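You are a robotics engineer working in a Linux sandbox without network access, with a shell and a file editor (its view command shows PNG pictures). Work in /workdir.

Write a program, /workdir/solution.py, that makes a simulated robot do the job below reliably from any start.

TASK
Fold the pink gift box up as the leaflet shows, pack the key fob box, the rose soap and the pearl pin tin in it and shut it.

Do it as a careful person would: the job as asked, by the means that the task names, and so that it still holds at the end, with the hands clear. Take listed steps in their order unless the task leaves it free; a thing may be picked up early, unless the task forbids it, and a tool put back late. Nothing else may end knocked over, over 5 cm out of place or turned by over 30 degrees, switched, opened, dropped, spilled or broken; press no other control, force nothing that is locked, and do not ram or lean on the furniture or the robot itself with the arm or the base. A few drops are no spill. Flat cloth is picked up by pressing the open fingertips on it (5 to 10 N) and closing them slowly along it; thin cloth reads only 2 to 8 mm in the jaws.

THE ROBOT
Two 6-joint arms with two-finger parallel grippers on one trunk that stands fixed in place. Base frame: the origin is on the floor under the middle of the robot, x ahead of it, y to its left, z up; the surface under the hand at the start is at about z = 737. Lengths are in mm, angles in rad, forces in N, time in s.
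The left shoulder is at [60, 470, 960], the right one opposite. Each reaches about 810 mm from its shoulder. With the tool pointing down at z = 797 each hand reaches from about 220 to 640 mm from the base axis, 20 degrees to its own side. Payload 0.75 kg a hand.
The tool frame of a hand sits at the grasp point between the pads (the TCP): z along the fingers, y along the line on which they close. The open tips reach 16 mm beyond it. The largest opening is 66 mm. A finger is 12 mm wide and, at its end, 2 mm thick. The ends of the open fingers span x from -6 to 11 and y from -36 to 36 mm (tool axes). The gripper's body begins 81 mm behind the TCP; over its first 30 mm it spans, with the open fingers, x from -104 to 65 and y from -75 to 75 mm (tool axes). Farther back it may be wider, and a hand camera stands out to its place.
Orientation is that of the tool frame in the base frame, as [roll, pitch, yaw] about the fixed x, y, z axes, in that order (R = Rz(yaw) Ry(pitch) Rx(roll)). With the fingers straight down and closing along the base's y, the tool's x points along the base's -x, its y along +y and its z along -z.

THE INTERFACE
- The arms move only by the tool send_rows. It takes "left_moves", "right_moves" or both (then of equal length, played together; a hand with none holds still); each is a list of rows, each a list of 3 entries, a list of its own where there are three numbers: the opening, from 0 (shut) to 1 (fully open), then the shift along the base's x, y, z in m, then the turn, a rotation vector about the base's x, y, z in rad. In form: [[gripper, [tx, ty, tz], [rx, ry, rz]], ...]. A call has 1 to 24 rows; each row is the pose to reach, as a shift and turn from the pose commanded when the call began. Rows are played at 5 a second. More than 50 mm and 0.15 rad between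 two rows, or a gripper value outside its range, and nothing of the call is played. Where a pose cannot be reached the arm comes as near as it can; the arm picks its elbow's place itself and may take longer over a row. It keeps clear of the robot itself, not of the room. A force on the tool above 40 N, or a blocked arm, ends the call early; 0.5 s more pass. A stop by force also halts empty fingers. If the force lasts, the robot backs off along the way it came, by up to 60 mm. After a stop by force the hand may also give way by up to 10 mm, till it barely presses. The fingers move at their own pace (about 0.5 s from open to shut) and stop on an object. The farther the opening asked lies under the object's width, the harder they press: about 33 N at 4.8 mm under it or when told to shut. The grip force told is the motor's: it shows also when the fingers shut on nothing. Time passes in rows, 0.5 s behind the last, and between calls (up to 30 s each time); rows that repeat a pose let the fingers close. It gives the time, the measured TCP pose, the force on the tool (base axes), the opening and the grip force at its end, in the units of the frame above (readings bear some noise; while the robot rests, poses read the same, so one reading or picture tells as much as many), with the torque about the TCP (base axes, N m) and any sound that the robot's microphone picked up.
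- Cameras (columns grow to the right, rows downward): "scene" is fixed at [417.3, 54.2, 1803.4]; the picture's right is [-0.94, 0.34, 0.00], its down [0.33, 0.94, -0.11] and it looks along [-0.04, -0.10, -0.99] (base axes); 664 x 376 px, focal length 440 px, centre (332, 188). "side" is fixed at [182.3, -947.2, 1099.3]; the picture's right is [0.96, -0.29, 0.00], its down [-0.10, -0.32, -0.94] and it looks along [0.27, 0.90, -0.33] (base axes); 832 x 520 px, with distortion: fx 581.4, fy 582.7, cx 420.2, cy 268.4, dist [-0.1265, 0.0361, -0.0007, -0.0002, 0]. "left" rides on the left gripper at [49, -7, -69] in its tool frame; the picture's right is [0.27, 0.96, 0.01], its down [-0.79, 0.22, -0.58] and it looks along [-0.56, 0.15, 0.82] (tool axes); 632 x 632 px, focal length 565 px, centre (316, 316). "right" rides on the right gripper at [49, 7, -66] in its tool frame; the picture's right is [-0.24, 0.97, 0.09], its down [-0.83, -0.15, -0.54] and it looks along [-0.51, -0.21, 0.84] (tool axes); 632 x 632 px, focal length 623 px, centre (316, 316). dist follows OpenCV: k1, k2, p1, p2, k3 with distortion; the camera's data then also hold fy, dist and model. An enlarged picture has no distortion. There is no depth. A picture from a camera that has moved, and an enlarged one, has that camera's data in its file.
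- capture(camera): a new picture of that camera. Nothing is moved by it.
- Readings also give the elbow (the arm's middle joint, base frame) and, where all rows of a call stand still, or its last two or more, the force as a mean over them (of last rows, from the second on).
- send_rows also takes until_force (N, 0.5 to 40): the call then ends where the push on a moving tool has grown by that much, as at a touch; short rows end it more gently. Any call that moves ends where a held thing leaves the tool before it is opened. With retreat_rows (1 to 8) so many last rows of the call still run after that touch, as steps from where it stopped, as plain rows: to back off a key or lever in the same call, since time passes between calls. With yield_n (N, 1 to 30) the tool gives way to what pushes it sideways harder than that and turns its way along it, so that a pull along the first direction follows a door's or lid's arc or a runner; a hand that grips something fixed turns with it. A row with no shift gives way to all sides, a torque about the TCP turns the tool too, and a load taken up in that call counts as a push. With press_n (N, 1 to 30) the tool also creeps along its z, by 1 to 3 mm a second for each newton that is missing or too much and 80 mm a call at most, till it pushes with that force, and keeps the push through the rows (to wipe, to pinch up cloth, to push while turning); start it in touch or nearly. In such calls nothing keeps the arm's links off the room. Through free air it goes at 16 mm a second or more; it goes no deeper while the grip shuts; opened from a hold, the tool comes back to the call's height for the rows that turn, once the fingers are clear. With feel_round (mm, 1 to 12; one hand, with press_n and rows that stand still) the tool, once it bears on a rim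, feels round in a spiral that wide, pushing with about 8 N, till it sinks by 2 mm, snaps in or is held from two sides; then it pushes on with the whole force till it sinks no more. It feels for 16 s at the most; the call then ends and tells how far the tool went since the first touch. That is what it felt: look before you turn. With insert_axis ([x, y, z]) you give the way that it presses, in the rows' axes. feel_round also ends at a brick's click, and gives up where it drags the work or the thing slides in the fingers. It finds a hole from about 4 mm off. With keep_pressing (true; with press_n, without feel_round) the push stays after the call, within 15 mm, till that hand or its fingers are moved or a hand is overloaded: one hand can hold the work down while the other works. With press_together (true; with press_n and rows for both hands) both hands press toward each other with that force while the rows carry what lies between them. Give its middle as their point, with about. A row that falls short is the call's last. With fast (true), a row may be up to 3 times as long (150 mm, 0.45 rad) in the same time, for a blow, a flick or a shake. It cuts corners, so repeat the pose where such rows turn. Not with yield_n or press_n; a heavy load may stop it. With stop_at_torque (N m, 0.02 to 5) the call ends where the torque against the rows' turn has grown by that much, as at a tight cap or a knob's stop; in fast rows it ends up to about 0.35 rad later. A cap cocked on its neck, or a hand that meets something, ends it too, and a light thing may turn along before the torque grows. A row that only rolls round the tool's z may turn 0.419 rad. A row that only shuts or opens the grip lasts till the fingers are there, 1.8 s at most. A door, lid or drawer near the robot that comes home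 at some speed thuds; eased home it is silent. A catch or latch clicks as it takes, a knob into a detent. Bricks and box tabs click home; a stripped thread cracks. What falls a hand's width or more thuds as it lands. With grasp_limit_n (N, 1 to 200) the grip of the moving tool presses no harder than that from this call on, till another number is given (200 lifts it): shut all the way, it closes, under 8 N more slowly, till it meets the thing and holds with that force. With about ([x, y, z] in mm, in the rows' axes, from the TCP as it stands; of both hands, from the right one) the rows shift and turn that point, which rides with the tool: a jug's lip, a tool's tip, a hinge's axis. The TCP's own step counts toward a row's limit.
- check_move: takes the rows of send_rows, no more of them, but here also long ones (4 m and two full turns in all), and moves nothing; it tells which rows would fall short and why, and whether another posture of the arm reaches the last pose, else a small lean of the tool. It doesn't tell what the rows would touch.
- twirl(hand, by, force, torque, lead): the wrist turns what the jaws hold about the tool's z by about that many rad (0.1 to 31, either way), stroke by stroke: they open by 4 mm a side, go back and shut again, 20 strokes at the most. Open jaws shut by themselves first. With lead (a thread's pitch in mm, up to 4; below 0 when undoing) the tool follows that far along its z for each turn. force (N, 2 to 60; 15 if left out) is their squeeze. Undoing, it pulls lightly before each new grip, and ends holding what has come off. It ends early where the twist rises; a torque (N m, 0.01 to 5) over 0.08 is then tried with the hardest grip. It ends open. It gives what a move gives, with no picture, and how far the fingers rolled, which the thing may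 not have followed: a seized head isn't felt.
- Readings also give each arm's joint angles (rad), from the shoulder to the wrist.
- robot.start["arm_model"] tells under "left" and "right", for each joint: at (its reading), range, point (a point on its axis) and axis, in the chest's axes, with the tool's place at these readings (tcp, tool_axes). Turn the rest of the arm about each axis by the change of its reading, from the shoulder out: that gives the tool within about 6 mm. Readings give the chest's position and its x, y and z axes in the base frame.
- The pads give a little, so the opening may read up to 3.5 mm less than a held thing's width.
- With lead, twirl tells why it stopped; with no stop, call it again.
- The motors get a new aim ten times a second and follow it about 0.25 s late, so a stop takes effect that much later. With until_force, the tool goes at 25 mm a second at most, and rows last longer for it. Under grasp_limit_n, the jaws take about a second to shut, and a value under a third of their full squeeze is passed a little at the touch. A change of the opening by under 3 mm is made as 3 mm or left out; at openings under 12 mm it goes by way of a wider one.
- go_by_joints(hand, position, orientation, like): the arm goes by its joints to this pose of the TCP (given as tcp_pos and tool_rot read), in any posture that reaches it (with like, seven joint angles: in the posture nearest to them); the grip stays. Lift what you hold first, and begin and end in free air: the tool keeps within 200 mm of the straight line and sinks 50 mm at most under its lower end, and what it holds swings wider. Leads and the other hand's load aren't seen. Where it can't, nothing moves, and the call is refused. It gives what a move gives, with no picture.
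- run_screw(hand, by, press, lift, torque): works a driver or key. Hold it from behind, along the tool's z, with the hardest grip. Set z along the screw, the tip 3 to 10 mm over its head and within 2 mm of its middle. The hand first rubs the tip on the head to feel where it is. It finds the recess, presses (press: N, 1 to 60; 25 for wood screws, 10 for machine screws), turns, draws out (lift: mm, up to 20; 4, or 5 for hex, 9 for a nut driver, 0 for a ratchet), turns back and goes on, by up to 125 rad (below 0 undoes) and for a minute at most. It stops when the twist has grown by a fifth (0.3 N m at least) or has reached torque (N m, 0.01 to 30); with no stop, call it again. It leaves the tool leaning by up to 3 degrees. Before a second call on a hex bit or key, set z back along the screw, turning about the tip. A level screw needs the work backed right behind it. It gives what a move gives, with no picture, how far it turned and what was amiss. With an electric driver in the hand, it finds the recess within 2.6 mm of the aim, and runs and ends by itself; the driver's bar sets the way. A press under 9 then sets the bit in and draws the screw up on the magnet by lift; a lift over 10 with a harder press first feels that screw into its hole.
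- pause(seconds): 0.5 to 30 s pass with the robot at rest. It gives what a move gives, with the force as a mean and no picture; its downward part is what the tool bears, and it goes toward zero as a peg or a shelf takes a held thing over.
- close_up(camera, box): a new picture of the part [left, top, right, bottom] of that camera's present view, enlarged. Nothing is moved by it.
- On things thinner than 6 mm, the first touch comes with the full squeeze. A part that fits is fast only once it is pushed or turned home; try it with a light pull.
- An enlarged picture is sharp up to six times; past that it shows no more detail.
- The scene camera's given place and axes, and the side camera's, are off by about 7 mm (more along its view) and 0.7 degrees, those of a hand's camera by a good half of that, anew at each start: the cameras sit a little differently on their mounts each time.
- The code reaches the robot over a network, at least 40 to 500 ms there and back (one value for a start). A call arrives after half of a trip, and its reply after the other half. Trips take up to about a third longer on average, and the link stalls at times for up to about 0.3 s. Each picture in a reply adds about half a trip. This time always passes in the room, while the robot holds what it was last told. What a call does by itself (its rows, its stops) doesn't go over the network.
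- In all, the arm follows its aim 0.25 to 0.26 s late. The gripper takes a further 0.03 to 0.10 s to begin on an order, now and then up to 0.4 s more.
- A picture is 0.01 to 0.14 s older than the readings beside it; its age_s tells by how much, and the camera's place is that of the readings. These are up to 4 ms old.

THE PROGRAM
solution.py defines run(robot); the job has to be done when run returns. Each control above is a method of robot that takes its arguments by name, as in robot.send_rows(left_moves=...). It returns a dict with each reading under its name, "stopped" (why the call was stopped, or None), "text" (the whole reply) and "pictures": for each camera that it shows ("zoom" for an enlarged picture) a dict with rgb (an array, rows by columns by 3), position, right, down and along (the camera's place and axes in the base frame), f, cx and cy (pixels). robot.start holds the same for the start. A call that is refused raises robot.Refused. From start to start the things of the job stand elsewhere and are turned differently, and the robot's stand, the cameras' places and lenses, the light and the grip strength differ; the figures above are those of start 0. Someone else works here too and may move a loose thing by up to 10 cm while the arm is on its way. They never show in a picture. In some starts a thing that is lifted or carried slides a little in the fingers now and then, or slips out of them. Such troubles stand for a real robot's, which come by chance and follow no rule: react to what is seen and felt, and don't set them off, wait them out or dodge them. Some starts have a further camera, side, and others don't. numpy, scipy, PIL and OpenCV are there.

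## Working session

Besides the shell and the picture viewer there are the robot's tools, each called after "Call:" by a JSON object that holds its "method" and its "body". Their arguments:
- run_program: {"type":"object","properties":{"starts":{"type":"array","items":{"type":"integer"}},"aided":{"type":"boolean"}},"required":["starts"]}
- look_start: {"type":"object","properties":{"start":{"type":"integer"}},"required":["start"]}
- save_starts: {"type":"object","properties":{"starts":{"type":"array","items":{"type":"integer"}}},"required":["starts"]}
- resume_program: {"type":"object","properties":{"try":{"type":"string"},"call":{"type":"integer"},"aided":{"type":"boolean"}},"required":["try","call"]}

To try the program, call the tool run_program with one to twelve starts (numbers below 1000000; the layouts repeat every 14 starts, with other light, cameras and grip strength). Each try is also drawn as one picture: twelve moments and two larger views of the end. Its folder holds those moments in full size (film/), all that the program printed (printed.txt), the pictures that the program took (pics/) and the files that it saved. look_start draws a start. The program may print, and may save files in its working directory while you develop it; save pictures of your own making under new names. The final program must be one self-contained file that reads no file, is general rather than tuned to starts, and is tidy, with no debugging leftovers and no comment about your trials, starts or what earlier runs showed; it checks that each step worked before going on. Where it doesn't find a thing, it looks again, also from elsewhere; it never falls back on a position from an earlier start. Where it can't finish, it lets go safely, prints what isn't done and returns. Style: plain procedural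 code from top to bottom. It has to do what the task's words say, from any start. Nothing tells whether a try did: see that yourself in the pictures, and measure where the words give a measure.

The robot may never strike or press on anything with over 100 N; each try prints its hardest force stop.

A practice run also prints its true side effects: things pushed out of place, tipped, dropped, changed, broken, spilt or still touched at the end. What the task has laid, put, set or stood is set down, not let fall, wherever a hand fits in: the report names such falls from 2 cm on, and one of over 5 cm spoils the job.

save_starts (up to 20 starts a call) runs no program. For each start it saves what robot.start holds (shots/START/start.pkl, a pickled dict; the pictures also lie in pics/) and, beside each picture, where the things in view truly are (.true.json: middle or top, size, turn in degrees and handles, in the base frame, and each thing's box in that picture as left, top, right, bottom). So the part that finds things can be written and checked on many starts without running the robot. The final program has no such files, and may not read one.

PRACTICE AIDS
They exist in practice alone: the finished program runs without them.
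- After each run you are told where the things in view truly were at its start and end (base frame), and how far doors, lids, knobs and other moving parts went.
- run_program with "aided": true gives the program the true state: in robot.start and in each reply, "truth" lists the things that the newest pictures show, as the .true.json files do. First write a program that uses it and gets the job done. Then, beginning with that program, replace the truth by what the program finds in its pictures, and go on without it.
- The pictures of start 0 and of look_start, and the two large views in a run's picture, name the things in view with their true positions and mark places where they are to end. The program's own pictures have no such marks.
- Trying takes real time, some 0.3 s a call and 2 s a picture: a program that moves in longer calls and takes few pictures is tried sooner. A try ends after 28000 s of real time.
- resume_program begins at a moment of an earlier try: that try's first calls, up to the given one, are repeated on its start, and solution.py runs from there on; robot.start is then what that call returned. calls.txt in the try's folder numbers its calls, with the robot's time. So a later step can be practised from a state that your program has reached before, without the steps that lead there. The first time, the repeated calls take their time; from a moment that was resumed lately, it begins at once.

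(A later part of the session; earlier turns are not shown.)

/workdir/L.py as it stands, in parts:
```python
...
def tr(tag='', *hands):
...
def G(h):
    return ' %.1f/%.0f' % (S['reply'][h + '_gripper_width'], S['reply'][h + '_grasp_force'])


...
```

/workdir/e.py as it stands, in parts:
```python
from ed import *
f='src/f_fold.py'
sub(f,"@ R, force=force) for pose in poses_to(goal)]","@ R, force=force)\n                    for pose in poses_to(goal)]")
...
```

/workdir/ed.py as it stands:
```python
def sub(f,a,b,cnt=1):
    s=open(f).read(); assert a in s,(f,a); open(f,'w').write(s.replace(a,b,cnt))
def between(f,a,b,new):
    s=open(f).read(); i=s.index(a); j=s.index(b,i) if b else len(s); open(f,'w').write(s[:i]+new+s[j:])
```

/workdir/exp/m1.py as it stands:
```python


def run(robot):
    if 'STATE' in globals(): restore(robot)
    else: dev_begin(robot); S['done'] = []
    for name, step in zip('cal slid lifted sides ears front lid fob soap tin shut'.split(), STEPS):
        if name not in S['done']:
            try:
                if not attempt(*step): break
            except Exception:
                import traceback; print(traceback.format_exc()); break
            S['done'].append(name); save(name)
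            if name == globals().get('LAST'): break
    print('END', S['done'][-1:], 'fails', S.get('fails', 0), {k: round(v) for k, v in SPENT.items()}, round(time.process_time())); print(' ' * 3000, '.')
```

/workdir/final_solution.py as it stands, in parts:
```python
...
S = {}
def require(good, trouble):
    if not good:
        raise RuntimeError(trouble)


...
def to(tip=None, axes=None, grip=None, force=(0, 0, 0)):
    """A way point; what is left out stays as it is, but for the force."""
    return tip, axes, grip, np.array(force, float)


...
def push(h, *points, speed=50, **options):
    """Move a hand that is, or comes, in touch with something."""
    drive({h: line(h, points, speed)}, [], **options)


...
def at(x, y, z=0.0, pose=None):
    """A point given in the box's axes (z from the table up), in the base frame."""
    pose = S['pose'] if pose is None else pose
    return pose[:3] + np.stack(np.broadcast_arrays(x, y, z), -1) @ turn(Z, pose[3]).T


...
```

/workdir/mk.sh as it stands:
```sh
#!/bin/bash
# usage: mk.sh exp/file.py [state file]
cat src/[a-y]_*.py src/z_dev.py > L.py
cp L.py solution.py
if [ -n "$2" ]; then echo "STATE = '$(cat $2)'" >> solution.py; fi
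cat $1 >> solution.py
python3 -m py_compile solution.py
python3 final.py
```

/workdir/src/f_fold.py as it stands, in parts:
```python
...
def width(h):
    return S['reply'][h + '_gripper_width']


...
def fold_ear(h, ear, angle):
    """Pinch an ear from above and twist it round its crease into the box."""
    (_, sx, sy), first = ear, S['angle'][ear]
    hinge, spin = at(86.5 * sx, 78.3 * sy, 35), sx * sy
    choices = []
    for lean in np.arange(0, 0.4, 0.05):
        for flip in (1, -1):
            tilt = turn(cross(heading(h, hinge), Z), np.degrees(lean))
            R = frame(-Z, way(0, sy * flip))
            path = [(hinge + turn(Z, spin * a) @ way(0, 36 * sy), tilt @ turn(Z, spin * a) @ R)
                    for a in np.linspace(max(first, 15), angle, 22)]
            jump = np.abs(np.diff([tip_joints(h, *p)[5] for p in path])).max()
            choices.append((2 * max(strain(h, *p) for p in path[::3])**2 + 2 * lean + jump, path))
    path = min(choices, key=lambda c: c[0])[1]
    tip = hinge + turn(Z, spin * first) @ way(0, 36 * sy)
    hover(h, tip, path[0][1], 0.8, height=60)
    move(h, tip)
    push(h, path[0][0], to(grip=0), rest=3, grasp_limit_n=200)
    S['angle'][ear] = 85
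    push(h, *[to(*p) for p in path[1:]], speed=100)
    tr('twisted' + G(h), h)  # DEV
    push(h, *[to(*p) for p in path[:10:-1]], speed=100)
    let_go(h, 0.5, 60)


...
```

```bash
cd /workdir && python3 - <<'E'
from ed import *
f='src/f_fold.py'
sub(f,'''    hinge, spin = at(86.5 * sx, 78.3 * sy, 35), sx * sy
''','''    hinge, spin = at(86.5 * sx, 78.3 * sy, 35), sx * sy
    if first < 15:  # an ear that stands outward shows little more than its edge: the jaws take in all its likely places
        first = np.clip(first, -40, -25)
''',1)
sub(f,'''    S['angle'][ear] = 85
    push(h, *[to(*p) for p in path[1:]], speed=100)
    tr('twisted' + G(h), h)  # DEV
''','''    tr('ear pinch' + G(h), h)  # DEV
    S['angle'][ear] = 50 if width(h) > 1 else -25
    require(width(h) > 1, 'an ear is not between the fingers')
    push(h, *[to(*p) for p in path[1:]], speed=100)
    tr('twisted' + G(h), h)  # DEV
    require(width(h) > 1, 'an ear has slipped from the fingers')
    S['angle'][ear] = 85
''',1)
E
grep -h "twisted" runs/*/printed.txt | grep -o "twisted [0-9.]*/" | awk '{print $2}' | tr -d / | sort -n | uniq -c | head -8 | tr '\n' ';'; cat src/g_lid.py | grep -v "# DEV"
```

```text
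      6 1.8;     17 1.9;     54 2.0;     22 2.1;     32 2.2;     11 2.3;     16 2.4;      6 2.5;
# ---------------------------------------------------------------- the lid

LID = ['back', 'lid', 'flap']
WINGS = [('wing', 1), ('wing', -1)]


def lid_angles():
    return [S['angle'][name] for name in LID]


def lid_pose(back, lid, flap, r):
    """Pose of fingers that hold the lid's flap from its free edge, r from its crease."""
    y, z = [81.7, 1.5] + polar(52.9, back) + polar(152.6, back + lid) + polar(r, back + lid + flap)
    return at(0, y, z), frame(-way(0, *polar(1, back + lid + flap)), way(1, 0))


def steps(*marks, size=8):
    """Rows of angles that lead through the marks in small steps."""
    return [row for a, b in zip(marks, marks[1:]) for row in np.linspace(a, b, 2 + int(np.abs(np.subtract(a, b)).max() / size))[1:]]


def carry_flap(h, change, *marks):
    push(h, *[to(p, R @ change) for p, R in [lid_pose(*m, 20) for m in steps(*marks)]], speed=120, rest=8)


def take_flap(h, change):
    """Pinch the flap of a lid that stands off the table."""
    tip, R = lid_pose(*lid_angles(), 62)
    hover(h, tip, R @ change, 1, height=0)
    move(h, lid_pose(*lid_angles(), 20)[0])
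    push(h, to(grip=0), rest=3)


def scoop_flap(h, change):
    """Tip the tray till the flat lid is off the table, lift that on a finger, and pinch its flap."""
    tip, R = aim(OTHER[h])
    push(OTHER[h], to(tip + 6 * Z, turn(way(1, 0), 16) @ R))

    def beneath(angle, r):
        return at(0, *([81.7, 1.5] + polar(r, angle) + polar(OPENING / 2, 125)))
    hover(h, beneath(10, 285), lid_pose(35, 0, 0, 20)[1] @ change, 1, height=60)
    move(h, beneath(10, 285))
    move(h, beneath(13, 225))
    push(OTHER[h], to(tip, R), to(force=-12 * Z))
    push(h, *[beneath(angle, 225) for angle in (20, 27, 35)], speed=100)
    S['angle'].update(back=36, lid=0)
    push(h, to(lid_pose(*lid_angles(), 20)[0], grip=0), rest=4, speed=100)


def raise_lid(h):
    """Take the lid by its flap and pull the back wall upright."""
    change = easiest(h, [lid_pose(*m, 20) for m in steps((14, 0, 21), (35, 0, 0), (98, 0, 0), size=15)])
    (take_flap if sum(lid_angles()) > 28 else scoop_flap)(h, change)
    if width(h) > 0.8:
        carry_flap(h, change, lid_angles(), (50, 0, 0), (98, 0, 0))
        for _ in range(2):
            insist(h, lid_pose(98, 0, 0, 25)[0])
        relax(h)
        carry_flap(h, change, (98, 0, 0), (42, 12, 0))
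        S['angle'].update(back=35, lid=8)
    else:
        S['angle'].update(back=10, lid=10)
    let_go(h, 1, 60)


def wing_frame(sx, back, lid, s=117):
    """A point of a wing's crease, and the directions along the lid, outward, and to the lid's inside."""
    along = way(0, *polar(1, back + lid))
    return at(82.1 * sx, *([81.7, 1.5] + polar(52.9, back))) + s * along, along, way(sx, 0), way(0, *polar(1, back + lid + 90))


def twist_wing(h, sx):
    """Pinch a wing from the lid's free end and twist it right over to the lid's inside."""
    hinge, along, out, inward = wing_frame(sx, S['angle']['back'], S['angle']['lid'], 123)
    spokes = [polar(1, a) @ [out, inward] for a in np.linspace(max(0, S['angle']['wing', sx]), 180, 22)]
    poses = [(hinge + 33 * spoke, frame(-along, spoke)) for spoke in spokes]
    change = easiest(h, poses[::3], (-20, -15, -10), -20)
    path = [to(p, R @ change) for p, R in poses]
    hover(h, path[0][0] + 35 * along, path[0][1], 1, height=40)
    move(h, path[0][0] + 35 * along)
    move(h, path[0])
    push(h, to(grip=0), rest=3)
    push(h, *path[1:], speed=100, rest=10)
    push(h, *path[:10:-1], speed=100)
    push(h, to(grip=0.4), to(), to(), aim(h)[0] + 30 * along + 5 * out, aim(h)[0] + 30 * along + 50 * out, speed=100)
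    move(h, aim(h)[0] + 90 * Z)
    S['angle']['wing', sx] = 90


def fold_flap(h):
    """Pinch the lid's flap and crease it."""
    marks = lid_angles(), (30, 6, 45), (28, 4, 110)
    change = easiest(h, [lid_pose(*m, 20) for m in steps(*marks, size=15)])
    take_flap(h, change)
    carry_flap(h, change, *marks)
    carry_flap(h, change, marks[-1], (36, 12, 62))
    push(h, to(grip=0.7), to(), to(), lid_pose(36, 12, 62, 70)[0], speed=100)
    S['angle']['flap'] = 58


def hold_tray(h, goal):
    """Hold the tray down by its double front wall, having drawn it to the goal."""
    if not 4 < width(h) < 13:
        hover(h, at(0, -78, 20), rocking_axes(h, at(0, -78, 20), way(0, -1), (-16, 0)), 0.6)
        move(h, at(0, -78, 20))
        push(h, to(grip=0), rest=4, grasp_limit_n=200)
        require(4 < width(h) < 13, 'the fingers do not hold the double wall')
    push(h, to())
    draw_to(goal, h)
    push(h, to(force=-12 * Z))
    look()


def place_tray():
    """Draw the tray to where it is packed and shut."""
    h = roles()[0]
    hold_tray(h, station(356, -12 * np.sign(in_box(S['gifts'][FOB]['place'])[1])))
    let_go(h, 0.5)
    park(h)


def crease_lid():
    """While the front hand holds the tray, raise the back wall and the lid, and crease the wings and the flap."""
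    front, rear = roles()
    look('back', 'lid')
    for _ in range(3):
        if under(26, 'back') and under(40, *WINGS) == WINGS:
            hold_tray(front, station(360, 40))
            raise_lid(rear)
            park(rear)
            look('back', 'lid')
    require(S['angle']['back'] + S['angle']['lid'] > 28, 'the lid does not stay up')
    hold_tray(front, station(352, -18))
    for wing in under(72, *WINGS):
        twist_wing(rear, wing[1])
        park(rear)
        look('back', 'lid', wing)
    require(not under(72, *WINGS), 'a wing does not stay folded')
    if under(38, 'flap'):
        fold_flap(rear)
        park(rear)
        look(*LID)
        require(not under(38, 'flap'), 'the flap does not stay folded')
    place_tray()
```

```bash
cd /workdir && cat src/i_shut.py | grep -v "# DEV"
```

```text
# ---------------------------------------------------------------- shutting

def leaning(degrees):
    """Axes of fingers that close along the box and lean toward the lid's side by so much."""
    return frame(-way(0, *polar(1, 90 - degrees)), way(1, 0))


def on_lid(back, lid, s):
    return [81.7, 1.5] + polar(52.9, back) + polar(s, back + lid) + polar(2.5, back + lid - 90)


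def on_flap(gape, flap, r):
    return [81.7, 54.4] + polar(152.6, 180 - gape) + polar(r, 180 - gape + flap) + polar(2.5, 90 - gape + flap)


def behind_lid(back, lid, s, lean=42, gap=60):
    """Pose and grip of a hand whose upper finger lies on the lid's outside, s from its crease."""
    return at(0, *on_lid(back, lid, s) + polar(gap / 2, -lean)), leaning(lean), gap / OPENING


def swing_lid(h):
    """Push the lid up by its free end, then near its crease, so that the back wall stands before the lid bends.

    A lid that is creased already is pushed right at the crease. Gives the way points that bring the lid further down."""
    back, lid = S['angle']['back'], S['angle']['lid']
    rise = max(0, 90 - back - lid)
    if lid < 22:
        marks = [(back, lid, 135, 42, 60), (back + 0.6 * rise, lid + 0.4 * rise, 120, 42, 60),
                 (82, lid + 12, 33, 42, 60), (89, 45, 42, 42, 60), (90, 64, 45, 35, 54)]
    else:
        marks = [(42, 45, 6, 50, 0), (88, 45, 2, 50, 0), (88, 30, 22, 46, 20), (90, 52, 36, 42, 42), (90, 64, 45, 35, 54)]
    poses = [behind_lid(*row) for row in [marks[0], *steps(*marks, size=12), (90, 69, 45, 33, 53), (90, 78, 45, 26, 50)]]
    change = easiest(h, [p[:2] for p in poses[::2]])
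    path = [to(p, R @ change, grip) for p, R, grip in poses]
    start = path[0][0] + way(0, 55, -12)
    hover(h, start, *path[0][1:3], height=80)
    move(h, start, path[0][0] + way(0, 8, -12 * (lid < 22)))
    push(h, *path[1:-2], speed=90)
    S['angle'].update(back=90, lid=64)
    S['swung'] = True
    for _ in range(2):
        require(np.linalg.norm(tip_now(h) - aim(h)[0]) < 22, 'the lid does not swing over the tray')
        together(40, HANDS, left=[to()], right=[to()])
    return path[-3:]


def tuck_flap(front, rear, lowering, deeper):
    """Fold the flap in past the front wall, and go down with it as the other hand lowers the lid.

    Tells whether the flap and the wings are then inside."""
    insist(rear, lowering[0])
    move(front, *[at(0, *on_flap(26, 56, 35)) + z * Z for z in (28, 14)])
    push(front, *[at(0, *on_flap(*row)) for row in steps((28, 56, 35), (26, 61, 35), (25, 82, 32))], speed=40)
    for angle in (95, 108, 114, 114):
        together(40, HANDS, **{front: [at(0, *on_flap(24.5, angle, 29))], rear: [to()]})
    for row, (tip, R, grip, _) in zip(((19, 110, 29), (13.5, 103, 29)), lowering[1:]):
        together(25, **{front: [at(0, *on_flap(*row))], rear: [to(tip - deeper * Z, R, grip)]})
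        if tip_now(front)[2] > aim(front)[0][2] + 9:
            break
    insist(rear, to())
    push(rear, to())
    relax(front)
    move(front, at(0, -92, 72), at(0, -150, 130), speed=100)
    S['angle'].update(back=88, lid=79, flap=80)
    look('flap', *WINGS)
    return not under(70, 'flap') + under(50, *WINGS)


def gape():
    """How many degrees the lid stands open, as a hand's camera sees it from the box's side."""
    h, target = roles()[0], at(0, 0, 40)
    place, axes = S['mount'][h]
    sight, toward = axes @ unit([0, -0.15, 1]), unit(way(-near_side(), 0.25, -1.1))
    R = frame(toward, way(near_side(), -0.6)) @ frame(sight, X).T
    hover(h, target - 340 * toward + R @ (TIP - place), R, 1, height=0)
    S['angle'].update(back=88, lid=90, flap=90)
    off_card = fit_box(hand_view(h), LID)
    park(h)
    require(off_card < 0.05, 'the box does not look as it should')
    return 180 - S['angle']['back'] - S['angle']['lid']


def front_axes(degrees):
    """Axes of the hand that works at the front wall, leaning so, and turned as suits all its work there."""
    work = [(at(0, -85, 32), leaning(-45)), (at(0, -85, 120), leaning(-28)), (at(0, -55, 56), leaning(-10))]
    return leaning(degrees) @ easiest(roles()[0], work)


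def press_lid(h):
    """Press the lid's front down till it is flush with the walls."""
    for z in (75, 62, 57, 56, 56):
        if z == 75 or felt(h) < 20:
            insist(h, at(0, -52, z))
    relax(h)
    move(h, at(0, -60, 130))


def lower_lid():
    """One hand swings the lid over the tray, the other folds its flap in behind the front wall."""
    front, rear = roles()
    if S['swung']:
        S['angle'].update(back=55, lid=48, flap=56)
        look('back')
    else:
        look(*LID)
    stopping, tucking, pressing = [front_axes(lean) for lean in (-45, -28, -15)]
    hover(front, at(0, -130, 32), stopping, 0, height=60)
    move(front, at(0, -125, 34), at(0, -100, 32), at(0, -85, 32))
    lowering, pose = swing_lid(rear), S['pose']
    relax(front)
    move(front, at(0, -135, 45), to(at(0, -150, 130), tucking))
    for give, deeper in ((3, 2), (6, 6), (3, 8)):  # how far the box is taken to give way, and how much lower the lid is pushed
        S['pose'] = pose + np.r_[way(0, give), 0]
        if tuck_flap(front, rear, lowering, deeper):
            break
    else:
        raise RuntimeError('the flap or a wing stays outside')
    move(front, to(at(0, -50, 130), pressing))
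    press_lid(front)
    relax(rear)
    move(rear, aim(rear)[0] + way(0, 30, 70))
    park(rear)


def shut_lid():
    """Lower the lid if the gifts are still to be seen, and press it till it lies flush."""
    if S['angle']['lid'] < 75 or card_seen(at(0, 0), 120) < 0.7:
        lower_lid()
    for _ in range(3):
        if gape() < 4:
            return
        require(S['angle']['back'] + S['angle']['lid'] > 162, 'the lid has sprung open')
        hover(roles()[0], at(0, -52, 130), front_axes(-15), 0, height=0)
        press_lid(roles()[0])
    raise RuntimeError('the lid stays ajar')
```

```bash
cd /workdir && ./mk.sh exp/m1.py && cp final_solution.py solution.py && python3 -m py_compile solution.py && grep -c "DEV\|truth\|open(" solution.py; diff final_118.py solution.py
```

```text
0
986a987,988
>     if first < 15:  # an ear that stands outward shows little more than its edge: the jaws take in all its likely places
>         first = np.clip(first, -40, -25)
1001c1003,1004
<     S['angle'][ear] = 85
---
>     S['angle'][ear] = 50 if width(h) > 1 else -25
>     require(width(h) > 1, 'an ear is not between the fingers')
1002a1006,1007
>     require(width(h) > 1, 'an ear has slipped from the fingers')
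>     S['angle'][ear] = 85
```

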